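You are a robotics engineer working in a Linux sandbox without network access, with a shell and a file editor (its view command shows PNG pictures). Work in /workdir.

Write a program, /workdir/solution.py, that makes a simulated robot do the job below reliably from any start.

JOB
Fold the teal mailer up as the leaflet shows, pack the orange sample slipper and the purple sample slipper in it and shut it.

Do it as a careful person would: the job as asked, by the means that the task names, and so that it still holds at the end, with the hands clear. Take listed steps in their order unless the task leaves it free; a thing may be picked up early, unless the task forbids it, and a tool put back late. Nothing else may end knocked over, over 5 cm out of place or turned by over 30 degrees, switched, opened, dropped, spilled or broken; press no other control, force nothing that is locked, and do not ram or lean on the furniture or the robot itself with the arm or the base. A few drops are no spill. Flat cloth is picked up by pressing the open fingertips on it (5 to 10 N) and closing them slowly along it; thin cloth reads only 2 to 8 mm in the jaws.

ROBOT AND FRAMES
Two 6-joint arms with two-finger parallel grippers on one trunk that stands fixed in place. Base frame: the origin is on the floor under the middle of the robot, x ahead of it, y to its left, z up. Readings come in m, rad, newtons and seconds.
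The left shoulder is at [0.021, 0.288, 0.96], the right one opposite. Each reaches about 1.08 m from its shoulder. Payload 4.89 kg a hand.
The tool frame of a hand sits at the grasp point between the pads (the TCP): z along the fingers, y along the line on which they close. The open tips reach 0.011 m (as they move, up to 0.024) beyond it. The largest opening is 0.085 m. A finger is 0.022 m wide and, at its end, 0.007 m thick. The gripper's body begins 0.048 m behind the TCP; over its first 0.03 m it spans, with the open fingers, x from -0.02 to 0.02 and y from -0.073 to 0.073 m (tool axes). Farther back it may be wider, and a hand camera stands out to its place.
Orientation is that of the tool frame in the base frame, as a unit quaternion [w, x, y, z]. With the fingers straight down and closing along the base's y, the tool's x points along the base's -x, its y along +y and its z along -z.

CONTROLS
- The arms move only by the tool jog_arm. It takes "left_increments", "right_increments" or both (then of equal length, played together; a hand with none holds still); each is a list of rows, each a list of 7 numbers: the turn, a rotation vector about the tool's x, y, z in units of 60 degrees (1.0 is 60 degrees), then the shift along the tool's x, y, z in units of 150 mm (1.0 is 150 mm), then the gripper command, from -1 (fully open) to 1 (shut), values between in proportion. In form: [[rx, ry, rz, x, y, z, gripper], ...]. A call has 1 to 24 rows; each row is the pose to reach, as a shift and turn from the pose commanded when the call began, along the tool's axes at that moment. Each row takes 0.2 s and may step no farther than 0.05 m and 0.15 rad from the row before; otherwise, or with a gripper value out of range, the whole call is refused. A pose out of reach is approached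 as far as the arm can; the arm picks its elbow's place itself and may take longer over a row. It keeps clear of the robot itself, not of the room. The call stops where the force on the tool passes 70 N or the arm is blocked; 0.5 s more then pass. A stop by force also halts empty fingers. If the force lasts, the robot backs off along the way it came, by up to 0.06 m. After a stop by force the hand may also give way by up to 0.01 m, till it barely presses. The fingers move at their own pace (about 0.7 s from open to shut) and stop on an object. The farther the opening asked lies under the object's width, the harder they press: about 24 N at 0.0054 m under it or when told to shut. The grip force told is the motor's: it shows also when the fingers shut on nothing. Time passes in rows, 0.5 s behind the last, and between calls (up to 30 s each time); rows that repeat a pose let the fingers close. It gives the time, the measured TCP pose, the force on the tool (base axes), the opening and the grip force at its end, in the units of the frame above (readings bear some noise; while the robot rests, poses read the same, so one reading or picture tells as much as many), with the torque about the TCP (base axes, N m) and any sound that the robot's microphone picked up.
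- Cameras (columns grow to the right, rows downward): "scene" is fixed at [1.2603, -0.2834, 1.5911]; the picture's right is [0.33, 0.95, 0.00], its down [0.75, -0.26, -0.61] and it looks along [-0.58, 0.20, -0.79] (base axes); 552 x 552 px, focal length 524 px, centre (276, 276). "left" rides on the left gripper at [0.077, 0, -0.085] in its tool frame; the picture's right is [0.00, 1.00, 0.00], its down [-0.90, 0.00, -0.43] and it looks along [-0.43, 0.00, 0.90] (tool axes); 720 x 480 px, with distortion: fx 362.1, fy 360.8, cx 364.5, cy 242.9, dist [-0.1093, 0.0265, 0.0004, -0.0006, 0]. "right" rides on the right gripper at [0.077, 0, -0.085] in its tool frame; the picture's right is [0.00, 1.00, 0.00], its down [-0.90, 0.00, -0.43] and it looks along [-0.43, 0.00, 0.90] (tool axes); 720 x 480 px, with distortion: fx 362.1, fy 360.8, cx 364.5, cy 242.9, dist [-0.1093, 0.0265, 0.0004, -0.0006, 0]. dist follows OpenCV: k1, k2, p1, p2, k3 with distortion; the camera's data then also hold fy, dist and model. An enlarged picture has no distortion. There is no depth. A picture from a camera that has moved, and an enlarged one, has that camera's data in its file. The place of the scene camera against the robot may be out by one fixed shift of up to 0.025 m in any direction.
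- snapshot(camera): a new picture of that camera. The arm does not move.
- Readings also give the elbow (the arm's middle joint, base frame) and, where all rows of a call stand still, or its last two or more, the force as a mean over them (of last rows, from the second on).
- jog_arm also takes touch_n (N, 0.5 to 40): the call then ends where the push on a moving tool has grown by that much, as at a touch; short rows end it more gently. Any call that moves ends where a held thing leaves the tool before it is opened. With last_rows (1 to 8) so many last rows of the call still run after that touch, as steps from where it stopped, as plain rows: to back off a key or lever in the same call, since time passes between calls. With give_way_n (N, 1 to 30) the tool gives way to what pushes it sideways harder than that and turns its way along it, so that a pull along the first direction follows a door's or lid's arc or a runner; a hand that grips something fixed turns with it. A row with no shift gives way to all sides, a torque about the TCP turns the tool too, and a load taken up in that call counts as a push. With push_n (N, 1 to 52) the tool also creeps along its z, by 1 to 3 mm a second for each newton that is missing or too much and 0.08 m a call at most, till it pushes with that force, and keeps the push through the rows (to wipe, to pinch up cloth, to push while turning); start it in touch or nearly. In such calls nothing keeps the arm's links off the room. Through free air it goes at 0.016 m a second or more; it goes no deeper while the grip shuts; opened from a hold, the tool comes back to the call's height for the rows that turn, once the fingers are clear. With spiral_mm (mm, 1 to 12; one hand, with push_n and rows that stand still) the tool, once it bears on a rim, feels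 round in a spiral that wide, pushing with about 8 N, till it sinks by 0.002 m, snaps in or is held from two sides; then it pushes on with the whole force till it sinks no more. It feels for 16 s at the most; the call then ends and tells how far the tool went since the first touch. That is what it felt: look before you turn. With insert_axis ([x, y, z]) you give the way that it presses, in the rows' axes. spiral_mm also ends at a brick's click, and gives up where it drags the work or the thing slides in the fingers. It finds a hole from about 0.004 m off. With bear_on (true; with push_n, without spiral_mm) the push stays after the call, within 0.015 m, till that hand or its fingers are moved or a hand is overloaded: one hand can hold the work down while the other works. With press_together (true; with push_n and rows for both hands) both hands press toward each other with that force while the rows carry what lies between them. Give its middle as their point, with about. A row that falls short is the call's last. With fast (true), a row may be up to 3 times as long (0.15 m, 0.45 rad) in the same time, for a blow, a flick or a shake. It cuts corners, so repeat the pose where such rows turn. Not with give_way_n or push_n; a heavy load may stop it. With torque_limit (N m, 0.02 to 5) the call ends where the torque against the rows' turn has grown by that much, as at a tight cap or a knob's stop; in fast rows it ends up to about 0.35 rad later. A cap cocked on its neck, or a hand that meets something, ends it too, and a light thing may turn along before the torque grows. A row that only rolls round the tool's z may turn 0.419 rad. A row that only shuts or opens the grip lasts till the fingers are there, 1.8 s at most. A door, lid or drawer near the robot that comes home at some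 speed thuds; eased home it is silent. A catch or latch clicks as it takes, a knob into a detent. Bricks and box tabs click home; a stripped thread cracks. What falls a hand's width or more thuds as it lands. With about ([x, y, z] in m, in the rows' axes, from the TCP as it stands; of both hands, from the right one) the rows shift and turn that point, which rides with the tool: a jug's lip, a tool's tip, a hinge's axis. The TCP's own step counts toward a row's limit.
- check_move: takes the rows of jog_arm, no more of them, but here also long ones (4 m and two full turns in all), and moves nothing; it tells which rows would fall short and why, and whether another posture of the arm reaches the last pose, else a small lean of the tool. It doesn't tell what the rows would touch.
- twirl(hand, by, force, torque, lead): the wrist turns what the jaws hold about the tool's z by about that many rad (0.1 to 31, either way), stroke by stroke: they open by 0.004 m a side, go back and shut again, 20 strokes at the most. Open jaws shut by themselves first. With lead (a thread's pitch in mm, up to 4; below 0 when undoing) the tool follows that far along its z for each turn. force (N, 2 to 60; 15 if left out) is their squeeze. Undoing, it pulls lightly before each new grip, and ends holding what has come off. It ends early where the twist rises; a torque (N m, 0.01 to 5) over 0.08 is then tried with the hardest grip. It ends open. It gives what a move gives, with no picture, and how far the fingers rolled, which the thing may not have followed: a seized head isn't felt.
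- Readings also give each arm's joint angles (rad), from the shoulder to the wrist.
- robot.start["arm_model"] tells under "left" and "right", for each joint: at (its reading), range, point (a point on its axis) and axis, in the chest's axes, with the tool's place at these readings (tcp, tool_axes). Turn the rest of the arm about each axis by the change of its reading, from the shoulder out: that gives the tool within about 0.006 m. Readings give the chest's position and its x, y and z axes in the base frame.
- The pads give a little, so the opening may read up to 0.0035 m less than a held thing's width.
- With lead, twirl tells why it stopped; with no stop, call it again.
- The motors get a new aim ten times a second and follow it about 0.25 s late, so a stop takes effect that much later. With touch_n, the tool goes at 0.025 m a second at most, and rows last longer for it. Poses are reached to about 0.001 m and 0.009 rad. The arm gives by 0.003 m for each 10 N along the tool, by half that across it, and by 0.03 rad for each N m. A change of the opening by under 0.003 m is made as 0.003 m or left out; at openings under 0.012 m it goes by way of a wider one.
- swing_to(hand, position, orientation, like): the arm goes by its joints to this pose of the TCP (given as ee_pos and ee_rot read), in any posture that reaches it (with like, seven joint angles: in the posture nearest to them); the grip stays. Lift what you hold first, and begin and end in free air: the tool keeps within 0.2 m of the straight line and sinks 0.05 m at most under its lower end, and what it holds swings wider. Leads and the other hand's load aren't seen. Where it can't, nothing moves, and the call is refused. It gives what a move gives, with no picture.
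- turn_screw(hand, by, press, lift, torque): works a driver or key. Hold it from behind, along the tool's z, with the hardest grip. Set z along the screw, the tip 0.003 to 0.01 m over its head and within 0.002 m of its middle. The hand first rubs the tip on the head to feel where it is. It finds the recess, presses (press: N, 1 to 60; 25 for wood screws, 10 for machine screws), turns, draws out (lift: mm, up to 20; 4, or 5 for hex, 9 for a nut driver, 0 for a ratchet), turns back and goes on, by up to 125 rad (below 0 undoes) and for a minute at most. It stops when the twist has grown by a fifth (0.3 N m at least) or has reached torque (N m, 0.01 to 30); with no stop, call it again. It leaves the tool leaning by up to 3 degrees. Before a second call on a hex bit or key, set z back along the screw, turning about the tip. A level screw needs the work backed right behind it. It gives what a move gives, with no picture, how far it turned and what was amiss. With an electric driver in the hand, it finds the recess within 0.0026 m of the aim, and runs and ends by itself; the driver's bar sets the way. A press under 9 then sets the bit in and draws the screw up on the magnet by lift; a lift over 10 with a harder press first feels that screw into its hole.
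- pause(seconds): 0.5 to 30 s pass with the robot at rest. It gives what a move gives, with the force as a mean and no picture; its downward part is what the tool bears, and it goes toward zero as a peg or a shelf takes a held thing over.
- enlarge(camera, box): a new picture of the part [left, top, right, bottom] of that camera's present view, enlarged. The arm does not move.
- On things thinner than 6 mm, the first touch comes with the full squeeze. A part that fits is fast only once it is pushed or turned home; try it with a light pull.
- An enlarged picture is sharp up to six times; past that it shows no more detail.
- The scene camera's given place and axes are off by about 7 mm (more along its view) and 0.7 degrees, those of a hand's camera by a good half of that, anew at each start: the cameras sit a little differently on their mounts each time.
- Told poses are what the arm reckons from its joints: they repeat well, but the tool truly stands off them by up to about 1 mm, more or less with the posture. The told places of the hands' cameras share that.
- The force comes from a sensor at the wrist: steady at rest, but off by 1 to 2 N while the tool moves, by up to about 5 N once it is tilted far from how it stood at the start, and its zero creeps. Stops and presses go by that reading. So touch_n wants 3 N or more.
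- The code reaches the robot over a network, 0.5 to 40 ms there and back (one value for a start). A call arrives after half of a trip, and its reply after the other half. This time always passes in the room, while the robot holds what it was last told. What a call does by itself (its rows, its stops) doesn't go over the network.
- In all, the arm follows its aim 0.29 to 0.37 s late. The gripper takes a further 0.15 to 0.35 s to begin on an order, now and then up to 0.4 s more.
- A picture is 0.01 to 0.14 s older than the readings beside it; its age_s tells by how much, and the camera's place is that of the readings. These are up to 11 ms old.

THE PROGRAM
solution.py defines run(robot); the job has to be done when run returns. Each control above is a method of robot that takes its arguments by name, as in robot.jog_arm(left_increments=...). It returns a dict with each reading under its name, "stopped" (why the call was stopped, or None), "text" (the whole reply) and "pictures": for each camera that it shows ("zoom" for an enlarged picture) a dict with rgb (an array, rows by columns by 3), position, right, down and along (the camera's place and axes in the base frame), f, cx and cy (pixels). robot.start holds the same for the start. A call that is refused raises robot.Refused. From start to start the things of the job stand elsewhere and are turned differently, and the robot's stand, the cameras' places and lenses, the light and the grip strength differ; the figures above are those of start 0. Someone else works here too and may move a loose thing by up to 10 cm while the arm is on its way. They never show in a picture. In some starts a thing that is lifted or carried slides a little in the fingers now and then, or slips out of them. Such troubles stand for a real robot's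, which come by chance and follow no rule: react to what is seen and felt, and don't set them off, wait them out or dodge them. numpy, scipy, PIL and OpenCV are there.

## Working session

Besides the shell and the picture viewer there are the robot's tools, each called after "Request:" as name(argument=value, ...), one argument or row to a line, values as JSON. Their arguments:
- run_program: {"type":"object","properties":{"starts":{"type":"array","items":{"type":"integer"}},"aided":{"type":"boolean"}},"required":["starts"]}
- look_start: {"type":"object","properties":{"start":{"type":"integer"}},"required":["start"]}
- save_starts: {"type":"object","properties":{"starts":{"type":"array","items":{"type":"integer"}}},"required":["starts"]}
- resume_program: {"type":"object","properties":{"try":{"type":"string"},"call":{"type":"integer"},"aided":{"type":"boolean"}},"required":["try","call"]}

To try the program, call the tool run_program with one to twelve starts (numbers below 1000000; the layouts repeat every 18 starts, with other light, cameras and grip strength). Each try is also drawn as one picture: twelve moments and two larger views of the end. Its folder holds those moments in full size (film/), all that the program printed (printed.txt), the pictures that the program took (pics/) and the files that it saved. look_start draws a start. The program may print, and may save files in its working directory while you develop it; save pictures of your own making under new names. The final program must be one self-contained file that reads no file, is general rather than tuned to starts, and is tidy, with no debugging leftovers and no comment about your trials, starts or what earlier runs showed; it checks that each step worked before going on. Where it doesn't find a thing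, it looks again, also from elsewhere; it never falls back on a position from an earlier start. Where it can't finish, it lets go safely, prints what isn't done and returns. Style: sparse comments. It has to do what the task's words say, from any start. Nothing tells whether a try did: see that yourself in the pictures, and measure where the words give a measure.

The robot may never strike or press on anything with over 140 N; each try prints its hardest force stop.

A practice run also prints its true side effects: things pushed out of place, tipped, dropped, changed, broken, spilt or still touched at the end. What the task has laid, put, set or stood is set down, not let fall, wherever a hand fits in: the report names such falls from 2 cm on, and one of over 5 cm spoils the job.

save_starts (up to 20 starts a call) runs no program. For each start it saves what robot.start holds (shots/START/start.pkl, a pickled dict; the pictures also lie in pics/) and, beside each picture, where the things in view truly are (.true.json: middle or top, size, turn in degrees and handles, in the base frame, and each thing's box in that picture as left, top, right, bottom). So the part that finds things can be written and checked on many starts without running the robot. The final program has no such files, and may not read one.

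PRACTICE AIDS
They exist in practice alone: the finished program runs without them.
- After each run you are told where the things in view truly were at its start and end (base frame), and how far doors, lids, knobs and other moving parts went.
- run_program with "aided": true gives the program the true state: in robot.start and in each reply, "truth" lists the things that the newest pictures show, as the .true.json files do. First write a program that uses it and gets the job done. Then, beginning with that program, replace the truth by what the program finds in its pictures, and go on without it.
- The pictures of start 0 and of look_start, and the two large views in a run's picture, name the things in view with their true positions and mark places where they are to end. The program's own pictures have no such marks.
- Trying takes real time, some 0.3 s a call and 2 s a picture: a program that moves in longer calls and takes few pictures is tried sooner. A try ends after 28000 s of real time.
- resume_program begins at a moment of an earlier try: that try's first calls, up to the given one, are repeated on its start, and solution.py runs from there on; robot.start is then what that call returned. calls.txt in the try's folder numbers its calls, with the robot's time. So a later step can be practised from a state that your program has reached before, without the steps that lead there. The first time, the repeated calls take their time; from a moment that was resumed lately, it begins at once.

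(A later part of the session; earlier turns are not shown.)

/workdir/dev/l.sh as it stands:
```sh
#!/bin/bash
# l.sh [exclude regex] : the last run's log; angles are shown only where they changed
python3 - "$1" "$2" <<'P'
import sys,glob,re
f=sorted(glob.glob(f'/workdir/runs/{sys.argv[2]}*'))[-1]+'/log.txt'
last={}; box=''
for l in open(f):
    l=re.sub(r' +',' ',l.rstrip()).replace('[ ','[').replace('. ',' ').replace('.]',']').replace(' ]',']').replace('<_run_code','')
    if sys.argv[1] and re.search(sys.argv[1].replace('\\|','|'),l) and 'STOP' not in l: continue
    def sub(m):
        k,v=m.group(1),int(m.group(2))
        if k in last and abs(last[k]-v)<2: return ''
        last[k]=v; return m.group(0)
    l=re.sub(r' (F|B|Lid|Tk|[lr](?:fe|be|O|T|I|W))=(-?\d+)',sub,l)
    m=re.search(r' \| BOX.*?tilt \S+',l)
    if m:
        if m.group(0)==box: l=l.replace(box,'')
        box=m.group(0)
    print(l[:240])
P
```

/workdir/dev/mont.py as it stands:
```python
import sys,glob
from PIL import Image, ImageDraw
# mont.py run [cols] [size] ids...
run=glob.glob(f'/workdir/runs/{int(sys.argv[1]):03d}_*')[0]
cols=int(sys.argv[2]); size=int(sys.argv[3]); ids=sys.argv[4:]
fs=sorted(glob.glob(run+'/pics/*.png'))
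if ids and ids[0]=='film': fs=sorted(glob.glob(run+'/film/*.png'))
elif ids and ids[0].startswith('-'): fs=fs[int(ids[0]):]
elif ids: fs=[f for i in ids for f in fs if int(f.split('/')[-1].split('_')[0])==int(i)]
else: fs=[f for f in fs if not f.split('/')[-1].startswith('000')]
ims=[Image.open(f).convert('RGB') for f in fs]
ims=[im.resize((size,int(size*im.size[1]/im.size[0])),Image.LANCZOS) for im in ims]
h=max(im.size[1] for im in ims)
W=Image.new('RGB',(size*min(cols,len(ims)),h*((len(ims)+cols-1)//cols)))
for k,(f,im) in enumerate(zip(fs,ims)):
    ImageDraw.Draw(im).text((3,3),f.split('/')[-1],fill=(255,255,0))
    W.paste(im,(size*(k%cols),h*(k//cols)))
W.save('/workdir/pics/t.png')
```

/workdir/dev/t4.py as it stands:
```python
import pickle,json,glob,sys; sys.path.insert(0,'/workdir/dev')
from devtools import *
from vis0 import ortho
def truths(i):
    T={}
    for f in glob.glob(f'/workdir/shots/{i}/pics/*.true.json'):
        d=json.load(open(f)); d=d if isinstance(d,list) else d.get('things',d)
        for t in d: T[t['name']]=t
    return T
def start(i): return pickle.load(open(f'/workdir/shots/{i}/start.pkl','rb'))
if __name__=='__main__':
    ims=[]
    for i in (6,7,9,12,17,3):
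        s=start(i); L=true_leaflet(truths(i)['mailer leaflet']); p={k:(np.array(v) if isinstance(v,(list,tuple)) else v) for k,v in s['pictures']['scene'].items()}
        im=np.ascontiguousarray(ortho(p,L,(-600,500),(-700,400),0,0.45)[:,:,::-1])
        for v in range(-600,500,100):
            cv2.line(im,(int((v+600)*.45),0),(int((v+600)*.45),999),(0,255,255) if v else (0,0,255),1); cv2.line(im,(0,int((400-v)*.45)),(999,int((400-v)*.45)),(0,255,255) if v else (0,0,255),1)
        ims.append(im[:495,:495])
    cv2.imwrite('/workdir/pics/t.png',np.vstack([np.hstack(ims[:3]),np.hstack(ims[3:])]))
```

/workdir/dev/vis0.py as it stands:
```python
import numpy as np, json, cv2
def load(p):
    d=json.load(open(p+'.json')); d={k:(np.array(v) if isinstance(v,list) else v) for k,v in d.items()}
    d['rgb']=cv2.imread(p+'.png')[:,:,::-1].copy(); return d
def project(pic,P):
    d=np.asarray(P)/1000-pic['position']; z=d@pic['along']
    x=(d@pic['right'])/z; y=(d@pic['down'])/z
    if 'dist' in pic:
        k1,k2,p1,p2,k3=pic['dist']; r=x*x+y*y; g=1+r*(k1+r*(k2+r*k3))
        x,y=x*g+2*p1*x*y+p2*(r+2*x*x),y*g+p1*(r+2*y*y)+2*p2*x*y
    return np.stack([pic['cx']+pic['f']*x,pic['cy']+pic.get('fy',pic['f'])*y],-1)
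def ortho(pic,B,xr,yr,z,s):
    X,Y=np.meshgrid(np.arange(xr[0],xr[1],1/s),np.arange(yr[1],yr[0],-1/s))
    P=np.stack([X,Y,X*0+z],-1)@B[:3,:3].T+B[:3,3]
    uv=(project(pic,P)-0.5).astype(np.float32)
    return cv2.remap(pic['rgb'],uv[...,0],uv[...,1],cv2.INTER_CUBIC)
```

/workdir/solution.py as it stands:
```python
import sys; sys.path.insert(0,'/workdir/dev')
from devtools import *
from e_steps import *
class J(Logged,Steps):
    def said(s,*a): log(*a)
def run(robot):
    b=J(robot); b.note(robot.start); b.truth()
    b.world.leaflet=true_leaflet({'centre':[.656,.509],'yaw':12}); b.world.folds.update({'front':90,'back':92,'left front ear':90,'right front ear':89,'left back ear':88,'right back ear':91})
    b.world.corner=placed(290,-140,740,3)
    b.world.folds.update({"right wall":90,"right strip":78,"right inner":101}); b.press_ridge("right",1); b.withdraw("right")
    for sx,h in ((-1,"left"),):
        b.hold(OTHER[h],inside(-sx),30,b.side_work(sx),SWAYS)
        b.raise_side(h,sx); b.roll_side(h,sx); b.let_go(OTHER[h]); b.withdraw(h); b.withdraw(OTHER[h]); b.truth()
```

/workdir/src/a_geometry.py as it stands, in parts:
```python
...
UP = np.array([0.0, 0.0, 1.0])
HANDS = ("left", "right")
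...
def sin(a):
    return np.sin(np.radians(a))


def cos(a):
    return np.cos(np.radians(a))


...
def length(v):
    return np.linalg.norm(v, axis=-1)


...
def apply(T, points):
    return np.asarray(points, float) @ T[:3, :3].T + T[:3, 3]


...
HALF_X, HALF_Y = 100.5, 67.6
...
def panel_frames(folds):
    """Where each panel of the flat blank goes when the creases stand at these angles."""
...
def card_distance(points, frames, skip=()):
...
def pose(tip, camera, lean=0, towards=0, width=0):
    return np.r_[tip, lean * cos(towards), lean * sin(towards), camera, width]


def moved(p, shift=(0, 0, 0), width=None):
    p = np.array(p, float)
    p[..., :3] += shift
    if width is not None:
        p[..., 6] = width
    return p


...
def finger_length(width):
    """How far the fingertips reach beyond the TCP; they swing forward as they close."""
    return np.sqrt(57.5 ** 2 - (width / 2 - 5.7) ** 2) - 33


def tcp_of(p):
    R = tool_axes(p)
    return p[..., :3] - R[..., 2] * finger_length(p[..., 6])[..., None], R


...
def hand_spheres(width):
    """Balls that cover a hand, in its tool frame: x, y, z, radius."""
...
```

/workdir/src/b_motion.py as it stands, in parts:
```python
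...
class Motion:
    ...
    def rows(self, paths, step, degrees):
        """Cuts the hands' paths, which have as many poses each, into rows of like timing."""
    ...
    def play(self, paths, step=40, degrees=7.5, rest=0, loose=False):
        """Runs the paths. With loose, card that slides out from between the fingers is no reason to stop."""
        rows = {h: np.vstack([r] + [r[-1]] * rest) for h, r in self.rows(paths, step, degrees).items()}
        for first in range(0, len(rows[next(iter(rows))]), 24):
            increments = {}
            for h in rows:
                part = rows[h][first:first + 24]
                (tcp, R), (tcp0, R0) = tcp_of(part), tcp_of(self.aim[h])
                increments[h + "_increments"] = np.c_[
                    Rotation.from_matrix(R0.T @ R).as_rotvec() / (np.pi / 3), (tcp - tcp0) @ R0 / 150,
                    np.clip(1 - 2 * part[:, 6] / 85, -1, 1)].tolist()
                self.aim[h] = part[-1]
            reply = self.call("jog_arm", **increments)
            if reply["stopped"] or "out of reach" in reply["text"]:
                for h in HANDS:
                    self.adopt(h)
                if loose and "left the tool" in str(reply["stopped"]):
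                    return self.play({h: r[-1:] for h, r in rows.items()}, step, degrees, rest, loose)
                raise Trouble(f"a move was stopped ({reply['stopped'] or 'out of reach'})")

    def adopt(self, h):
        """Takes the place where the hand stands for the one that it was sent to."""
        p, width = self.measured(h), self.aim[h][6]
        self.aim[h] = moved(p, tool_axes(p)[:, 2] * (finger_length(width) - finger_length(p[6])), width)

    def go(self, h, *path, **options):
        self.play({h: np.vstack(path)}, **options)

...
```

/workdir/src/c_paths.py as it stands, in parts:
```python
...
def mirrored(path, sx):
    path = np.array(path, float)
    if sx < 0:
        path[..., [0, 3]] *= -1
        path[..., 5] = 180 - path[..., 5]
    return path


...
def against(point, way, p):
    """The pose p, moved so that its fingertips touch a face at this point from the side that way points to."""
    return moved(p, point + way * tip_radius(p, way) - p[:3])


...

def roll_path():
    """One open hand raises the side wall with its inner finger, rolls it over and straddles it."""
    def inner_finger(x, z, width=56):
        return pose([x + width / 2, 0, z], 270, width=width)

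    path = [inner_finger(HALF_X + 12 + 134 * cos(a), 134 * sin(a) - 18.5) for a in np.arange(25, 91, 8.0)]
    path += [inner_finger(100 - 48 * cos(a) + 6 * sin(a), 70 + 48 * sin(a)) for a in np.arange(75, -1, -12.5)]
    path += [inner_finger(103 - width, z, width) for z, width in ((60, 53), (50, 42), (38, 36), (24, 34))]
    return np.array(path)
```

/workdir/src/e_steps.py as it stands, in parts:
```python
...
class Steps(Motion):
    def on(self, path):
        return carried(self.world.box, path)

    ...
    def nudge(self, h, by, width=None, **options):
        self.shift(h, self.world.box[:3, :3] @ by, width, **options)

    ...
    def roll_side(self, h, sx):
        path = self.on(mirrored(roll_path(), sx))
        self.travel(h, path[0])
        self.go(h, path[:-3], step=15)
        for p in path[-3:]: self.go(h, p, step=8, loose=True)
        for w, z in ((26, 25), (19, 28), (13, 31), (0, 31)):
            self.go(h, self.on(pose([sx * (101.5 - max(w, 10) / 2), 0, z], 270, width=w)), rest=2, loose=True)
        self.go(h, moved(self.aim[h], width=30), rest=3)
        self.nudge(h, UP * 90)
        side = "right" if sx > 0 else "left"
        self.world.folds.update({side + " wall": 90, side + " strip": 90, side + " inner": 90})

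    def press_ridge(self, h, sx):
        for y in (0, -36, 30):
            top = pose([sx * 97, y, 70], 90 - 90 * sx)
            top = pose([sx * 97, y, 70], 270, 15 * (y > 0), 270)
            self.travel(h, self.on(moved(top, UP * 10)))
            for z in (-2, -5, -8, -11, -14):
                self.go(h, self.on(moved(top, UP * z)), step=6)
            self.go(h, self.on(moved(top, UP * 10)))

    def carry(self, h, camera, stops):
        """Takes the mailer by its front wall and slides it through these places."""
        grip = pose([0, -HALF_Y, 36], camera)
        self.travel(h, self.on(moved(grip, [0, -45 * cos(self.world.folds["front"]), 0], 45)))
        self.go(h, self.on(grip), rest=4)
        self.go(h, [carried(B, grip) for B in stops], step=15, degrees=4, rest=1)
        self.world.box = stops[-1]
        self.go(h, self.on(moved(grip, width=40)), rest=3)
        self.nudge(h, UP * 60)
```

Request:
resume_program(
  try="034_start4",
  call=204,
  aided=true,
)

```text
start 4: the program ran to its end; ended at 521 s after 62 calls; force stops 0; side effects: none; picture: runs/035_start4/film.png
truly, at the start (base frame, m): teal mailer middle [0.698, 0.018, 0.741], turned -5.0 degrees; orange sample slipper middle [0.366, -0.021, 0.761], turned -50.0 degrees; teal mailer inside top [0.698, 0.022, 0.743], turned -5.0 degrees; purple sample slipper middle [0.955, 0.184, 0.761], turned -9.0 degrees; teal mailer left lid wing middle [0.6, 0.226, 0.741], turned to 0.0 degrees (shut 90.0, open 0.0); teal mailer lid middle [0.713, 0.215, 0.741], turned to -0.0 degrees (shut 90.0, open 0.0); teal mailer left back ear middle [0.578, 0.126, 0.741], turned to 0.0 degrees (shut 90.0, open 0.0); teal mailer tuck flap middle [0.721, 0.31, 0.741],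 turned to -0.0 degrees (shut 90.0, open 0.0); teal mailer back wall middle [0.706, 0.117, 0.741], turned to -0.0 degrees (shut 90.0, open 0.0); mailer leaflet middle [0.656, 0.509, 0.873], turned 12.0 degrees; teal mailer left front ear middle [0.562, -0.071, 0.741], turned to -0.0 degrees (shut 90.0, open 0.0); teal mailer right lid wing middle [0.827, 0.208, 0.741], turned to 0.0 degrees (shut 90.0, open 0.0); teal mailer left outer wall middle [0.565, 0.028, 0.741], turned to 0.0 degrees (shut 90.0, open 0.0); teal mailer left wall top middle [0.529, 0.031, 0.741], turned to 0.0 degrees (shut 90.0, open 0.0); teal mailer front wall middle [0.69, -0.082, 0.741], turned to 0.0 degrees (shut 90.0, open 0.0); teal mailer left inner wall middle [0.494, 0.034, 0.741], turned to 0.0 degrees (shut 90.0, open 0.0)
truly, at the end (base frame, m): teal mailer middle [0.544, 0.017, 0.741], turned -83.0 degrees; orange sample slipper middle [0.366, -0.021, 0.761], turned -50.0 degrees; teal mailer inside top [0.548, 0.018, 0.743], turned -83.0 degrees; purple sample slipper middle [0.955, 0.184, 0.761], turned -9.0 degrees; teal mailer left lid wing middle [0.594, 0.138, 0.874], turned to 0.7 degrees (shut 90.0, open 0.0); teal mailer left inner wall middle [0.53, 0.129, 0.817], turned to 36.1 degrees (shut 90.0, open 0.0); teal mailer left wall top middle [0.526, 0.156, 0.796], turned to 58.0 degrees (shut 90.0, open 0.0); teal mailer tuck flap middle [0.606, 0.025, 0.967], turned to 1.3 degrees (shut 90.0, open 0.0); teal mailer right lid wing middle [0.624, -0.087, 0.874], turned to -0.2 degrees (shut 90.0, open 0.0); teal mailer left front ear middle [0.495, 0.109, 0.773], turned to 89.5 degrees (shut 90.0, open 0.0); teal mailer left outer wall middle [0.529, 0.137, 0.767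], turned to 51.2 degrees (shut 90.0, open 0.0); teal mailer right wall top middle [0.557, -0.08, 0.807], turned to 88.6 degrees (shut 90.0, open 0.0); teal mailer right front ear middle [0.521, -0.085, 0.773], turned to 89.6 degrees (shut 90.0, open 0.0); teal mailer left back ear middle [0.568, 0.119, 0.772], turned to 88.0 degrees (shut 90.0, open 0.0); teal mailer lid middle [0.609, 0.026, 0.872], turned to 0.3 degrees (shut 90.0, open 0.0); teal mailer right outer wall middle [0.558, -0.083, 0.774], turned to 89.6 degrees (shut 90.0, open 0.0)
truly, parts that move: teal mailer left lid wing turns from 90 (shut) to 0 (open) degrees: 0 at the start, 0 to 0.7 on the way, 0.7 at the end; teal mailer lid turns from 90 (shut) to 0 (open) degrees: -0 at the start, -0 to 0.6 on the way, 0.3 at the end; teal mailer left back ear turns from 90 (shut) to 0 (open) degrees: 0 at the start, 0 to 101.1 on the way, 88 at the end; teal mailer tuck flap turns from 90 (shut) to 0 (open) degrees: -0 at the start, -0 to 1.3 on the way, 1.3 at the end; teal mailer back wall turns from 90 (shut) to 0 (open) degrees: -0 at the start, -0 to 91.9 on the way, 90.9 at the end; teal mailer left front ear turns from 90 (shut) to 0 (open) degrees: -0 at the start, -0 to 101.3 on the way, 89.5 at the end; teal mailer right lid wing turns from 90 (shut) to 0 (open) degrees: 0 at the start, -0.2 to 0 on the way, -0.2 at the end; teal mailer left outer wall turns from 90 (shut) to 0 (open) degrees: 0 at the start, 0 to 90.7 on the way, 51.2 at the end
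```

```bash
cd /workdir && dev/l.sh '<hold\|withdraw\|bite'
```

```text
#1 truth snapshot scene lfe=90 lbe=88 rfe=90 rO=90 rT=78 | BOX [545 13 741] -83.0 tilt 0
truth [545 13] -82.6
#2 travel<press_ridge R[98.2 1.2 82.5] f[0.4 -0.2 -0.9] w0 F=90 B=91 rbe=90 rI=101
#3 press_ridge R[98.1 1.2 70.6] f[0.4 0 -0.9] w0
#4 press_ridge R[98.2 1 68.8] f[0.6 -0.4 2.1] w0 rT=81 rI=98 heard: click, click
#5 press_ridge R[98 1 68.4] f[0.9 -2.1 8.3] w0
#6 press_ridge R[97.4 1.1 68.3] f[0.5 -3.7 14.6] w0
#7 press_ridge R[97.3 1.1 67.9] f[-0.2 -4.3 21.2] w0 rT=86 rI=93
#8 press_ridge R[98.2 1.2 82.4] f[-0 -0.2 -0.8] w0
#9 travel<press_ridge R[97.7 -35 82.4] f[0.6 0.1 -1.1] w0
#10 press_ridge R[97.6 -35 70.4] f[0.6 0.1 -0.7] w0
#11 press_ridge R[97.6 -35.1 68.4] f[0.5 0.2 1.8] w0
#12 press_ridge R[97.7 -34.9 68.1] f[0.3 -3.4 9.1] w0
#13 press_ridge R[97.1 -35.1 68] f[0.5 -3.5 16.3] w0
#14 press_ridge R[97.2 -35 67.8] f[-0.2 -6.7 23.8] w0 rT=88 rI=91
#15 press_ridge R[98.2 -34.9 82] f[0.6 -0.1 -1.4] w0
#16 travel<press_ridge R[98.1 31 81.5] f[0.8 -0.1 -0.7] w0
#17 press_ridge R[98 31.2 71.1] f[0.6 0.1 2.4] w0
#18 press_ridge R[97.9 31.2 70.8] f[1.1 -1.4 8.1] w0
#19 press_ridge R[97.5 31.3 70.7] f[1.1 -2.8 14.7] w0
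#20 press_ridge R[97 31 70.5] f[1.3 -3.7 18.9] w0
#21 press_ridge R[97 31 70.4] f[2.6 -5.2 25.7] w0
#22 press_ridge R[97.7 30.8 81.9] f[0.5 0.1 -1.3] w0
hold [40 5 5.3 -0 -12 225 0] 6.336943409686278
#28 travel<lift_edge L[-254.6 -12 8.2] f[-0.4 -0.9 0.6] w0 (r f[2 -0 28])
#34 lift_edge<raise_side L[-247 -11.6 5.8] f[-6.9 -0.4 0.2] w0 (r f[2 0 28]) lO=2
#35 lift_edge<raise_side L[-246.3 -12 15.3] f[-4.9 -0.6 0.7] w0 (r f[2 1 27]) lO=4 lT=3 lI=3
#36 lift_edge<raise_side L[-244.5 -11.8 23.9] f[-6.4 -1.1 0.1] w0 (r f[2 0 28]) lT=6 lI=6
#37 lift_edge<raise_side L[-242.3 -11.6 32.7] f[-6.2 -0.4 0.3] w0 (r f[2 0 28]) lO=6 lT=8 lI=8
#38 lift_edge<raise_side L[-238.6 -11.6 43.7] f[-4 -0.6 0.8] w0 (r f[2 0 28]) lO=10 lT=10
#39 lift_edge<raise_side L[-233.6 -11.9 53.8] f[-4.2 -0.1 1.1] w0 (r f[2 0 28]) lO=12 lT=13 lI=12
#40 lift_edge<raise_side L[-225.4 -11.7 65.5] f[-3.8 -0.8 1] w0 (r f[2 1 28]) lO=14 lT=19 lI=14
#41 lift_edge<raise_side L[-215 -11.7 77.1] f[-2.9 0.7 0.7] w0 (r f[2 0 28]) lO=17 lT=25
#42 lift_edge<raise_side L[-201.6 -11.8 89.4] f[-2.3 1 0.3] w0 (r f[2 0 27]) lO=23 lT=31
#43 raise_side L[-146.4 -31.5 104.4] f[-1.5 -0.6 0.8] w0 (r f[2 -0 28]) lO=39 lT=56 lI=12
#44 raise_side L[-194.8 -11.2 92.5] f[-0.4 -0.5 -0.5] w0 (r f[2 -0 27]) lO=28 lT=38 lI=5
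#45 nudge<raise_side L[-244.6 -11 92.4] f[0.2 -0.2 -0.1] w0 (r f[2 -0 28]) lT=27
#46 travel<roll_side L[-262.9 1.1 37.8] f[0.3 -0 0.1] w56 (r f[2 -0 28]) lO=16
#47 roll_side L[-83.6 0.9 79.9] f[-0.3 -0.6 1.4] w56 (r f[1 -0 28]) lO=80 lT=78 lI=11
#48 roll_side L[-78.8 1 63.7] f[-4.3 -2.1 12] w56 (r f[2 0 27]) lbe=90 lO=90 lT=89 lI=8
#49 roll_side L[-87.7 0.8 58.4] f[-15 -5.9 21.8] w54 (r f[2 1 27]) lfe=101 lbe=101 lT=98
#50 roll_side L[-85.2 1.3 38.1] f[0.9 -1.1 2.6] w37 (r f[1 -2 6]) lfe=96 lbe=96 lI=36 STOP stopped in row 2 (left hand): the held thing left the tool; the commanded pose is now the
#51 roll_side L[-85.5 0.8 37.8] f[0.7 0.6 2.4] w37
#52 roll_side L[-86.6 0.1 24.2] f[1.2 -0.3 2.6] w34 lfe=94 lbe=94 lI=50
#53 roll_side L[-89.3 0.2 24.7] f[1.2 -0.3 0.2] w27 lI=57
#54 roll_side L[-93.6 -0.4 28.6] f[-1 -0.6 -0.2] w22 lfe=91 lbe=92 lI=62 | BOX [-2 0.3 1.5] -0.4 tilt 0
#55 roll_side L[-95.5 -0.7 30.9] f[2 -0.7 -2] w21 lbe=90 lT=96 lI=66 | BOX [-3.1 -0.6 3.5] 0.6 tilt 1
#56 roll_side L[-97.4 -0.3 30.9] f[2.8 -0.8 -1.5] w21 | BOX [-5.1 -0.3 3.5] -0.4 tilt 1
#57 roll_side L[-97.2 -0.2 31.9] f[1 -0.3 1] w30 lI=59 | BOX [-5.1 -0.3 1.5] -0.4 tilt 0
#58 nudge<roll_side L[-97.6 -0.2 121.3] f[-0.2 -0.4 0] w30 lT=58 lI=36 | BOX [-4.1 -0.5 1.5] -0.4 tilt 0
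#59 let_go R[41 6.6 15.8] f[0.2 -0 -1.4] w0
#62 truth snapshot scene lbe=88 lO=51
truth [544.3 17] -82.6
```

```bash
cd /workdir
python - <<'E'
s=open('src/c_paths.py').read()
a=s.index("def roll_path():")
s=s[:a]+'''def roll_path():
    """One open hand raises the side wall and rolls it over; the outer finger keeps the wall upright."""
    def inner_finger(x, z, width=56, lean=0):
        return pose([x + width / 2 * cos(lean), 0, z - width / 2 * sin(lean)], 270, lean, 0, width)

    path = [inner_finger(HALF_X + 12 + 134 * cos(a), 134 * sin(a) - 18.5) for a in np.arange(25, 91, 8.0)]
    path += [inner_finger(100 - 48 * cos(a) + 6 * sin(a), 70 + 48 * sin(a), width, lean) for a, width, lean in (
        (75, 62, 6), (60, 70, 14), (45, 78, 24), (33, 78, 33), (24, 59, 35), (12, 57, 28), (0, 56, 20))]
    path += [inner_finger(*p) for p in ((50, 60, 56, 12), (52, 46, 54, 4), (56, 32, 54), (60, 16, 54))]
    path += [inner_finger(x, z, 54) for x, z in ((68, 15), (75, 16), (81, 18.5), (86, 21), (90, 23.5), (92, 25))]
    return np.array(path)
'''
open('src/c_paths.py','w').write(s)
s=open('src/b_motion.py').read()
s=s.replace('''                for h in HANDS:
                    self.adopt(h)
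                if loose and "left the tool" in str(reply["stopped"]):
                    return self.play({h: r[-1:] for h, r in rows.items()}, step, degrees, rest, loose)
''','''                wanted = dict(self.aim)
                for h in HANDS:
                    self.adopt(h)
                if loose and "left the tool" in str(reply["stopped"]):
                    return self.play({h: rows[h][-1:] if h in rows else wanted[h][None] for h in HANDS}, step, degrees, rest)
''')
open('src/b_motion.py','w').write(s)
s=open('src/e_steps.py').read()
a=s.index("        self.go(h, path[:-3], step=15)"); b=s.index("        self.nudge(h, UP * 90)")
s=s[:a]+"""        self.go(h, path[:9], step=15)
        for p in path[9:]: self.go(h, p, step=8, loose=True)
        for width in (30, 16, 0):
            self.go(h, self.on(pose([sx * (92 + max(width, 11) / 2), 0, 25], 270, width=width)), rest=2, loose=True)
        for width in (14, 17, 30):
            self.go(h, moved(self.aim[h], width=width), rest=2, loose=True)
"""+s[b:]
s=s.replace("self.nudge(h, UP * 90)\n        side","self.nudge(h, UP * 55)\n        side")
a=s.index("    def press_ridge"); b=s.index("    def carry")
s=s[:a]+'''    def press_ridge(self, h, sx):
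        top = pose([sx * 97, 0, 68], 270)
        self.go(h, self.on(moved(top, UP * 12)), rest=3)
        for z in (-3, -12):
            self.go(h, self.on(moved(top, UP * z)), step=6, rest=1)
        self.go(h, self.on(moved(top, UP * 12)))

'''+s[b:]
open('src/e_steps.py','w').write(s)
E
grep -n . runs/035_start4/calls.txt | sed -n '225,228p' | cut -c1-200; grep -n 'withdraw' runs/035_start4/log.txt | cut -c1-60
sed -i 's/; b.press_ridge("right",1); b.withdraw("right")//; s/b.roll_side(h,sx); /b.roll_side(h,sx); b.press_ridge(h,sx); /' solution.py
```

```text
225:225 449.5 s jog_arm
226:226 450.4 s jog_arm
227:227 453.4 s jog_arm
228:228 457.3 s jog_arm
24:#23 travel<withdraw R[ 290.7 -194.4  330.8] f[ 0.4 -0.1 -
62:#60 travel<withdraw L[-305.  -117.4  330.3] f[-0.2 -0.4  
63:#61 travel<withdraw R[ 289.8 -192.9  329.4] f[ 0.   0.1 -
```

Request:
resume_program(
  try="035_start4",
  call=227,
  aided=true,
)

```text
start 4: the program crashed; ended at 514 s after 42 calls; force stops 1, the hardest at 70 N; side effects: gift box is still touched; gift box left inner is still touched; picture: runs/036_start4/film.png
truly, at the start (base frame, m): teal mailer middle [0.698, 0.018, 0.741], turned -5.0 degrees; orange sample slipper middle [0.366, -0.021, 0.761], turned -50.0 degrees; teal mailer inside top [0.698, 0.022, 0.743], turned -5.0 degrees; purple sample slipper middle [0.955, 0.184, 0.761], turned -9.0 degrees; teal mailer left lid wing middle [0.6, 0.226, 0.741], turned to 0.0 degrees (shut 90.0, open 0.0); teal mailer lid middle [0.713, 0.215, 0.741], turned to -0.0 degrees (shut 90.0, open 0.0); teal mailer left back ear middle [0.578, 0.126, 0.741], turned to 0.0 degrees (shut 90.0, open 0.0); teal mailer tuck flap middle [0.721, 0.31, 0.741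], turned to -0.0 degrees (shut 90.0, open 0.0); teal mailer back wall middle [0.706, 0.117, 0.741], turned to -0.0 degrees (shut 90.0, open 0.0); mailer leaflet middle [0.656, 0.509, 0.873], turned 12.0 degrees; teal mailer left front ear middle [0.562, -0.071, 0.741], turned to -0.0 degrees (shut 90.0, open 0.0); teal mailer right lid wing middle [0.827, 0.208, 0.741], turned to 0.0 degrees (shut 90.0, open 0.0); teal mailer left outer wall middle [0.565, 0.028, 0.741], turned to 0.0 degrees (shut 90.0, open 0.0); teal mailer left wall top middle [0.529, 0.031, 0.741], turned to 0.0 degrees (shut 90.0, open 0.0); teal mailer front wall middle [0.69, -0.082, 0.741], turned to 0.0 degrees (shut 90.0, open 0.0); teal mailer left inner wall middle [0.494, 0.034, 0.741], turned to 0.0 degrees (shut 90.0, open 0.0)
truly, at the end (base frame, m): teal mailer middle [0.544, 0.021, 0.741], turned -83.0 degrees; orange sample slipper middle [0.366, -0.021, 0.761], turned -50.0 degrees; teal mailer inside top [0.548, 0.021, 0.743], turned -83.0 degrees; purple sample slipper middle [0.955, 0.184, 0.761], turned -9.0 degrees; teal mailer left outer wall middle [0.531, 0.121, 0.774], turned to 89.1 degrees (shut 90.0, open 0.0); teal mailer left wall top middle [0.531, 0.118, 0.806], turned to 97.1 degrees (shut 90.0, open 0.0); teal mailer left inner wall middle [0.533, 0.105, 0.775], turned to 64.5 degrees (shut 90.0, open 0.0); teal mailer left back ear middle [0.568, 0.122, 0.772], turned to 89.6 degrees (shut 90.0, open 0.0); teal mailer left front ear middle [0.495, 0.113, 0.773], turned to 89.6 degrees (shut 90.0, open 0.0); teal mailer right inner wall middle [0.556, -0.072, 0.775], turned to 90.7 degrees (shut 90.0, open 0.0); teal mailer right outer wall middle [0.556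, -0.079, 0.774], turned to 89.6 degrees (shut 90.0, open 0.0); teal mailer front wall middle [0.477, 0.012, 0.774], turned to 90.4 degrees (shut 90.0, open 0.0); teal mailer back wall middle [0.61, 0.029, 0.774], turned to 91.0 degrees (shut 90.0, open 0.0); teal mailer right wall top middle [0.556, -0.076, 0.807], turned to 88.6 degrees (shut 90.0, open 0.0); teal mailer left lid wing middle [0.594, 0.142, 0.874], turned to 0.4 degrees (shut 90.0, open 0.0); teal mailer lid middle [0.608, 0.029, 0.872], turned to 0.3 degrees (shut 90.0, open 0.0)
truly, parts that move: teal mailer left lid wing turns from 90 (shut) to 0 (open) degrees: 0 at the start, 0 to 0.7 on the way, 0.4 at the end; teal mailer lid turns from 90 (shut) to 0 (open) degrees: -0 at the start, -0 to 0.5 on the way, 0.3 at the end; teal mailer left back ear turns from 90 (shut) to 0 (open) degrees: 0 at the start, 0 to 90 on the way, 89.6 at the end; teal mailer tuck flap turns from 90 (shut) to 0 (open) degrees: -0 at the start, -0 to 1.3 on the way, 1.3 at the end; teal mailer back wall turns from 90 (shut) to 0 (open) degrees: -0 at the start, -0 to 91 on the way, 91 at the end; teal mailer left front ear turns from 90 (shut) to 0 (open) degrees: -0 at the start, -0 to 90.3 on the way, 89.6 at the end; teal mailer right lid wing turns from 90 (shut) to 0 (open) degrees: 0 at the start, -0.2 to 0 on the way, -0.2 at the end; teal mailer left outer wall turns from 90 (shut) to 0 (open) degrees: 0 at the start, 0 to 90.4 on the way, 89.1 at the end
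Traceback (most recent call last):
  File "solution.py", line 13, in run
    b.raise_side(h,sx); b.roll_side(h,sx); b.press_ridge(h,sx); b.let_go(OTHER[h]); b.withdraw(h); b.withdraw(OTHER[h]); b.truth()
                        ~~~~~~~~~~~^^^^^^
  File "/workdir/src/e_steps.py", line 149, in roll_side
    for p in path[9:]: self.go(h, p, step=8, loose=True)
                       ~~~~~~~^^^^^^^^^^^^^^^^^^^^^^^^^^
  File "/workdir/src/b_motion.py", line 113, in go
    self.play({h: np.vstack(path)}, **options)
    ~~~~~~~~~^^^^^^^^^^^^^^^^^^^^^^^^^^^^^^^^^
  File "/workdir/src/b_motion.py", line 105, in play
    raise Trouble(f"a move was stopped ({reply['stopped'] or 'out of reach'})")
a_geometry.Trouble: a move was stopped (stopped in row 1 (right hand): the force on the tool passed its limit at 70 N (the readings are from after the stop); the commanded pose is now the measured one)
```

```bash
cd /workdir && dev/l.sh '<hold\|withdraw\|bite\|lift_edge'
```

```text
#1 truth snapshot scene lfe=90 lbe=88 rO=90 rT=89 rI=91 | BOX [545 13 741] -83.0 tilt 0
truth [545 13] -82.6
hold [20 5 3.9 8.5 -8.5 225 0] 8.505973717258808
#21 raise_side L[-146.9 -31.9 106.1] f[-1.6 -0 1] w0 (r f[1 -1 28]) F=90 B=91 lO=42 lT=52 lI=11
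#22 raise_side L[-194.8 -11.3 93.2] f[-0.9 -0.1 -0.4] w0 (r f[1 -1 28]) lO=30 lT=34 lI=5
#23 nudge<raise_side L[-244.3 -11.5 93.7] f[0.3 -1.1 0.2] w0 (r f[2 -1 29]) lT=24
#24 travel<roll_side L[-263.1 0.6 38.2] f[0.6 0 0.7] w56 (r f[1 -0 28]) lO=16
#25 roll_side L[-143.6 0.3 115.5] f[-1.6 -0.4 0.4] w56 (r f[1 -1 28]) lO=64 lT=43 lI=7
#26 roll_side L[-125.7 0.3 113.2] f[-0.3 0 1] w62 (r f[1 -0 28]) lO=74
#27 roll_side L[-115.8 0.7 102.9] f[0 0 1.1] w70 (r f[1 -1 28]) lO=78
#28 roll_side L[-106.7 1.1 88.1] f[0.2 0.2 1.7] w79 (r f[1 -1 28]) lbe=90 lO=86
#29 roll_side L[-97.1 0.8 74.6] f[0.2 0.3 1.3] w79 (r f[1 -1 28]) lO=90 lT=46
#30 roll_side L[-84.4 1.4 72.5] f[-1.3 0.6 1.1] w60 (r f[1 -0 28]) lT=52 lI=10
#31 roll_side L[-80.9 1.2 66.6] f[1 1.5 1.8] w57 (r f[1 -0 28]) lT=65
#32 roll_side L[-80 1 60.1] f[-0.6 0.2 2] w57 (r f[1 -1 28]) lT=77
#33 roll_side L[-78.4 1.2 53.9] f[0.7 -0.5 2] w57 (r f[1 -1 28]) lT=89
#34 roll_side L[-79.8 1.4 43.8] f[0.4 -0.8 2.6] w54 (r f[1 -1 29]) lT=99 lI=16
#35 roll_side L[-83.9 1 31.7] f[0.9 -1.7 2.8] w54 (r f[1 -1 28]) lI=33
#36 roll_side L[-88.3 1.2 15.9] f[1.6 0.4 2] w54 (r f[1 -1 29]) lI=47
#37 roll_side L[-95.5 1.3 14.6] f[2.5 -0.6 -0.4] w55 (r f[1 -0 28]) lI=54
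#38 roll_side L[-102 1.5 15.1] f[4.3 -0.6 -0.9] w55 (r f[1 -1 28]) lI=61
#39 roll_side L[-105.9 1.2 17.8] f[9.3 -0.3 -2.4] w56 (r f[1 -1 28]) lI=64
#40 roll_side L[-110.9 1.2 20.9] f[12.3 -0.7 -2.3] w57 (r f[-2 -4 28]) lT=97 | BOX [-3.1 -0.6 1.5] -0.4 tilt 0
#41 roll_side L[-114.5 1.5 24] f[12.2 -0.7 -0.6] w57 (r f[-4 -4 28]) | BOX [-6.1 -0.2 1.5] -0.4 tilt 0
#42 roll_side L[-115.3 1.6 24.4] f[1.8 -0.8 0.8] w54 (r f[-0 -2 3]) | BOX [-8.1 0 1.5] -0.4 tilt 0 STOP stopped in row 1 (right hand): the force on the tool passed its limit at 70 N (the reading
```

```bash
cd /workdir && python - <<'E'
s=open('src/c_paths.py').read()
s=s.replace("""(56, 32, 54), (60, 16, 54))]
    path += [inner_finger(x, z, 54) for x, z in ((68, 15), (75, 16), (81, 18.5), (86, 21), (90, 23.5), (92, 25))]
""","""(56, 32, 50), (61, 15, 45))]
""")
open('src/c_paths.py','w').write(s)
s=open('src/e_steps.py').read()
a=s.index("        self.go(h, path[:9], step=15)"); b=s.index("        for width in (14, 17, 30)")
s=s[:a]+"""        self.nudge(OTHER[h], UP * 7)
        self.go(h, path[:-4], step=15)
        self.go(h, path[-4:], step=8, loose=True)

        def pinch(width, lean, asked=0):
            return self.on(mirrored(pose([102 - width / 2, 0, 14 + width / 2 * sin(lean)], 270, lean, 0, asked), sx))

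        self.go(h, pinch(29, 0, 29), rest=1, loose=True)
        self.go(h, pinch(27, 0), rest=3, loose=True)
        for lean in (9, 0, 6, -1, 4, 0):
            self.go(h, pinch(max(self.width(h) - 3, 11), lean), degrees=3, rest=1, loose=True)
"""+s[b:]
open('src/e_steps.py','w').write(s)
E
```

```text
(no output)
```

Request:
resume_program(
  try="035_start4",
  call=227,
  aided=true,
)

```text
start 4: the program ran to its end; ended at 531 s after 48 calls; force stops 0; side effects: none; picture: runs/037_start4/film.png
truly, at the start (base frame, m): teal mailer middle [0.698, 0.018, 0.741], turned -5.0 degrees; orange sample slipper middle [0.366, -0.021, 0.761], turned -50.0 degrees; teal mailer inside top [0.698, 0.022, 0.743], turned -5.0 degrees; purple sample slipper middle [0.955, 0.184, 0.761], turned -9.0 degrees; teal mailer left lid wing middle [0.6, 0.226, 0.741], turned to 0.0 degrees (shut 90.0, open 0.0); teal mailer lid middle [0.713, 0.215, 0.741], turned to -0.0 degrees (shut 90.0, open 0.0); teal mailer left back ear middle [0.578, 0.126, 0.741], turned to 0.0 degrees (shut 90.0, open 0.0); teal mailer tuck flap middle [0.721, 0.31, 0.741], turned to -0.0 degrees (shut 90.0, open 0.0); teal mailer back wall middle [0.706, 0.117, 0.741], turned to -0.0 degrees (shut 90.0, open 0.0); mailer leaflet middle [0.656, 0.509, 0.873], turned 12.0 degrees; teal mailer left front ear middle [0.562, -0.071, 0.741], turned to -0.0 degrees (shut 90.0, open 0.0); teal mailer right lid wing middle [0.827, 0.208, 0.741], turned to 0.0 degrees (shut 90.0, open 0.0); teal mailer left outer wall middle [0.565, 0.028, 0.741], turned to 0.0 degrees (shut 90.0, open 0.0); teal mailer left wall top middle [0.529, 0.031, 0.741], turned to 0.0 degrees (shut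 90.0, open 0.0); teal mailer front wall middle [0.69, -0.082, 0.741], turned to 0.0 degrees (shut 90.0, open 0.0); teal mailer left inner wall middle [0.494, 0.034, 0.741], turned to 0.0 degrees (shut 90.0, open 0.0)
truly, at the end (base frame, m): teal mailer middle [0.543, 0.012, 0.741], turned -83.0 degrees; orange sample slipper middle [0.366, -0.021, 0.761], turned -50.0 degrees; teal mailer inside top [0.547, 0.013, 0.743], turned -83.0 degrees; purple sample slipper middle [0.955, 0.184, 0.761], turned -9.0 degrees; teal mailer left lid wing middle [0.592, 0.134, 0.874], turned to 0.4 degrees (shut 90.0, open 0.0); teal mailer left wall top middle [0.53, 0.109, 0.806], turned to 92.0 degrees (shut 90.0, open 0.0); teal mailer tuck flap middle [0.605, 0.02, 0.967], turned to 1.3 degrees (shut 90.0, open 0.0); teal mailer right lid wing middle [0.622, -0.092, 0.874], turned to -0.2 degrees (shut 90.0, open 0.0); teal mailer left front ear middle [0.493, 0.104, 0.773], turned to 89.6 degrees (shut 90.0, open 0.0); teal mailer left outer wall middle [0.53, 0.112, 0.774], turned to 89.6 degrees (shut 90.0, open 0.0); teal mailer right wall top middle [0.555, -0.085, 0.807], turned to 88.6 degrees (shut 90.0, open 0.0); teal mailer left inner wall middle [0.53, 0.105, 0.774], turned to 87.3 degrees (shut 90.0, open 0.0); teal mailer left back ear middle [0.566, 0.114, 0.772], turned to 89.6 degrees (shut 90.0, open 0.0); teal mailer lid middle [0.608, 0.021, 0.872], turned to 0.4 degrees (shut 90.0, open 0.0); teal mailer right outer wall middle [0.556, -0.088, 0.774], turned to 89.6 degrees (shut 90.0, open 0.0); teal mailer right inner wall middle [0.555, -0.081, 0.775], turned to 90.8 degrees (shut 90.0, open 0.0)
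truly, parts that move: teal mailer left lid wing turns from 90 (shut) to 0 (open) degrees: 0 at the start, 0 to 0.7 on the way, 0.4 at the end; teal mailer lid turns from 90 (shut) to 0 (open) degrees: -0 at the start, -0 to 0.5 on the way, 0.4 at the end; teal mailer left back ear turns from 90 (shut) to 0 (open) degrees: 0 at the start, 0 to 90 on the way, 89.6 at the end; teal mailer tuck flap turns from 90 (shut) to 0 (open) degrees: -0 at the start, -0 to 1.3 on the way, 1.3 at the end; teal mailer back wall turns from 90 (shut) to 0 (open) degrees: -0 at the start, -0 to 91 on the way, 90.7 at the end; teal mailer left front ear turns from 90 (shut) to 0 (open) degrees: -0 at the start, -0 to 90.3 on the way, 89.6 at the end; teal mailer right lid wing turns from 90 (shut) to 0 (open) degrees: 0 at the start, -0.2 to 0 on the way, -0.2 at the end; teal mailer left outer wall turns from 90 (shut) to 0 (open) degrees: 0 at the start, 0 to 90.4 on the way, 89.6 at the end
```

```bash
cd /workdir && dev/l.sh '<hold\|withdraw\|bite\|lift_edge\|raise_side'
```

```text
#1 truth snapshot scene lfe=90 lbe=88 rfe=90 rO=90 rT=89 | BOX [545 13 741] -83.0 tilt 0
truth [545 13] -82.6
hold [20 5 3.9 8.5 -8.5 225 0] 8.505973717258808
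#24 travel<roll_side L[-262.7 1.2 37.7] f[-0 -0.9 0.2] w56 (r f[1 -1 28]) F=90 B=91 lO=18 lT=24 rI=91
#25 nudge<roll_side R[20.1 2.4 3.3] f[-2 4.1 12.5] w0
#26 roll_side L[-102.2 1.4 81.1] f[0.7 -0.3 0.9] w78 (r f[0 0 13]) lO=86 lT=48 lI=9
#27 roll_side L[-79.4 1.9 59.9] f[-0.3 0.5 1.3] w58 (r f[-0 1 12]) lbe=90 lO=90 lT=77 lI=11
#28 roll_side L[-84.5 1.7 14.6] f[1.5 0.3 1.5] w46 (r f[-0 0 13]) lT=98 lI=50
#29 roll_side L[-88.1 1.9 12.5] f[2.1 -1.4 0] w30 (r f[-0 1 13]) lI=61
#30 roll_side L[-90.4 2.3 13.8] f[-3 -1.2 1.6] w24 (r f[0 1 13]) lT=89 lI=76
#31 roll_side L[-93.9 1.9 14.9] f[-0.3 1.6 0.2] w15 (r f[1 -0 13]) lT=70 lI=104 | BOX [0.9 -1.1 1.5] -0.4 tilt 0
#32 roll_side L[-96.8 1.8 14.2] f[-0.7 -0.7 2.1] w9 (r f[1 0 13]) lT=72 lI=108
#33 roll_side L[-96.6 1.4 13.5] f[6.6 0.8 1.1] w12 (r f[-1 -1 13])
#34 roll_side L[-97.5 1.1 13.4] f[-0.2 -2.6 2] w9 (r f[-1 -0 13]) lT=80 lI=100 heard: click, click
#35 roll_side L[-97.2 1.3 12.9] f[1.7 0.6 0] w10 (r f[-1 -1 13])
#36 roll_side L[-97.8 1.6 13.1] f[-0.2 -3.1 0] w9 (r f[-0 0 13])
#37 roll_side L[-97.8 1.4 13.2] f[0.2 -0.7 0.2] w14 (r f[-1 -0 13])
#38 roll_side L[-97.3 1.8 13.4] f[0.1 -0.4 0.1] w18 (r f[-1 -0 13])
#39 roll_side L[-97.3 1.8 13.3] f[0.1 -0.9 -0.4] w30 (r f[-1 -0 13])
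#40 nudge<roll_side L[-97.4 1.8 68.4] f[-0.2 -0.4 -0.1] w30 (r f[-0 0 13])
#41 press_ridge L[-97.6 1.2 79.5] f[-0.1 -0.9 0.2] w0 (r f[-1 -0 13])
#42 press_ridge L[-97.1 0.8 68.5] f[-0.4 -3.2 10.5] w0 (r f[-1 0 12])
#43 press_ridge L[-96.4 1 67.5] f[0.1 -7.1 29.4] w0 (r f[-1 1 12]) lT=92 lI=87
#44 press_ridge L[-97.7 1 79.1] f[0.2 -1 -0.2] w0 (r f[0 -0 13])
#45 let_go R[20.9 -1.7 13.2] f[0.3 -0 -1.1] w0 | BOX [0.7 -2.1 1.5] -0.4 tilt 0
#48 truth snapshot scene
truth [543 12] -82.6
```

```bash
cd /workdir
ls pics | head -40; python - <<'E'
import sys; sys.path.insert(0,'/workdir/dev')
from t4 import *
best=None
import glob
for f in sorted(glob.glob('/workdir/runs/00[1-3]*/pics/*zoom*.png'))[:12]: print(f)
E
```

```text
all0.png
all1.png
t.png
/workdir/runs/002_start6/pics/001_zoom.png
/workdir/runs/002_start6/pics/002_zoom.png
/workdir/runs/002_start6/pics/003_zoom.png
/workdir/runs/002_start6/pics/004_zoom.png
/workdir/runs/002_start6/pics/005_zoom.png
/workdir/runs/002_start6/pics/006_zoom.png
/workdir/runs/002_start6/pics/007_zoom.png
/workdir/runs/003_start4/pics/003_zoom.png
/workdir/runs/003_start4/pics/004_zoom.png
/workdir/runs/003_start4/pics/005_zoom.png
/workdir/runs/003_start4/pics/006_zoom.png
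/workdir/runs/003_start4/pics/014_zoom.png
```

```bash
cd /workdir && python dev/mont.py 2 3 430 1 2 3 4 5 6
```

```text
(no output)
```

View /workdir/pics/t.png

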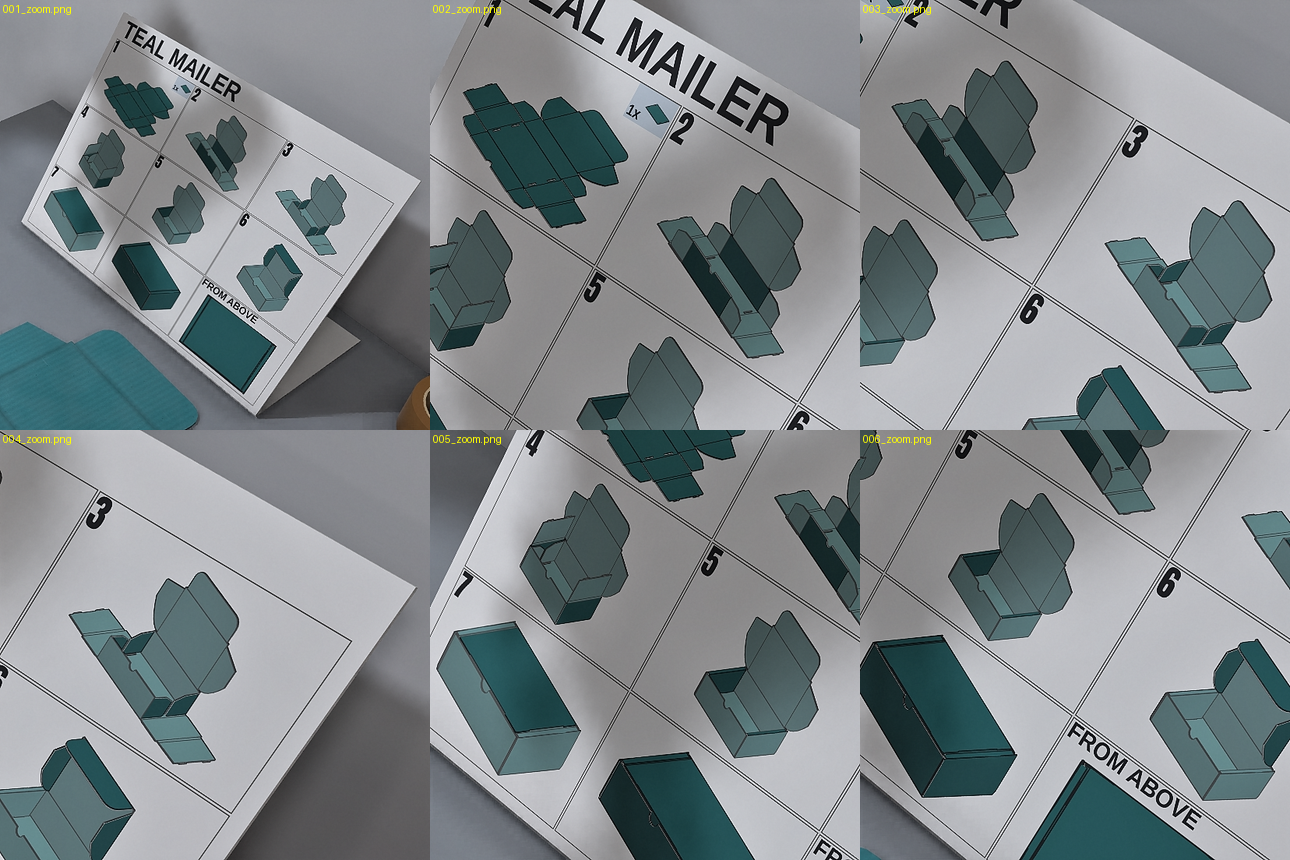

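```bash
cd /workdir && cat > dev/stance.py <<'E'
import sys; sys.path.insert(0,'/workdir/dev')
from t4 import *
from c_paths import *
ARM=Arm(start(4)['arm_model']['right'],np.array([0,0,960.]))
DONE={'front':90,'back':90}
for s in ('left','right'): DONE.update({f'{s} {k}':90 for k in ('front ear','back ear','wall','strip','inner')})
def room(poses,folds,tipr=8.5):
    tcp,R=tcp_of(poses); hs=hand_spheres(poses[0,6]); c=tcp[:,None]+hs[None,:,:3]@R.transpose(0,2,1)
    d=np.minimum(card_distance(c,panel_frames(folds)),c[...,2])-hs[:,3]
    back=finger_length(poses[0,6])-hs[:,2]
    d=np.where(back<15,99,d/np.clip(back/60,0.15,1))
    return d.min(1)
def search(stages,cams,maxlean=40,cap=14):
    G=np.array([(lx,ly,c) for lx in range(-40,41,5) for ly in range(-40,41,5) for c in cams if np.hypot(lx,ly)<=maxlean],float)
    D=(length(G[:,None,:2]-G[None,:,:2])**2+0.3*(G[:,None,2]-G[None,:,2])**2)/100
    cost=0;prev=[];rooms=[]
    for point,behind,folds in stages:
        P=np.array([against(point,behind,np.r_[0,0,0,g,0]) for g in G]); r=room(P,folds); rooms.append(r)
        c=np.clip(cap-r,0,None)**2*0.3+(length(G[:,:2])/20)**2+((G[:,2]-270)/70)**2
        if np.ndim(cost): t=cost[None]+D*0.6; prev.append(t.argmin(1)); cost=t.min(1)+c
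        else: cost=c
    k=[cost.argmin()]
    for p in prev[::-1]: k.append(p[k[-1]])
    return [(G[i],r[i]) for i,r in zip(k[::-1],rooms)]
if __name__=='__main__':
    st=[];Ws=(-15,10,40,70,100,130,155,172)
    for W in Ws:
        lid=np.interp(W,[-15,0,15,90,170],[0,0,10,0,-8]); f={**DONE,'lid':lid,'right wing':max(W,0)}
        T=panel_frames({**f,'right wing':W})['right wing']
        st.append((apply(T,[89.5+33,LID_Y+37,0]),-T[:3,2],f))
    for W,(g,r) in zip(Ws,search(st,range(230,361,15))): print(W,g,round(r,1))
E
python dev/stance.py
```

```text
-15 [  5.  15. 260.] 14.1
10 [ 10.  20. 260.] 15.7
40 [ 20.  10. 245.] 12.9
70 [ 30.   0. 230.] 15.4
100 [ 35. -15. 230.] 13.2
130 [ 30. -20. 260.] 14.8
155 [ 20. -15. 260.] 14.0
172 [ 15. -20. 260.] 13.7
```

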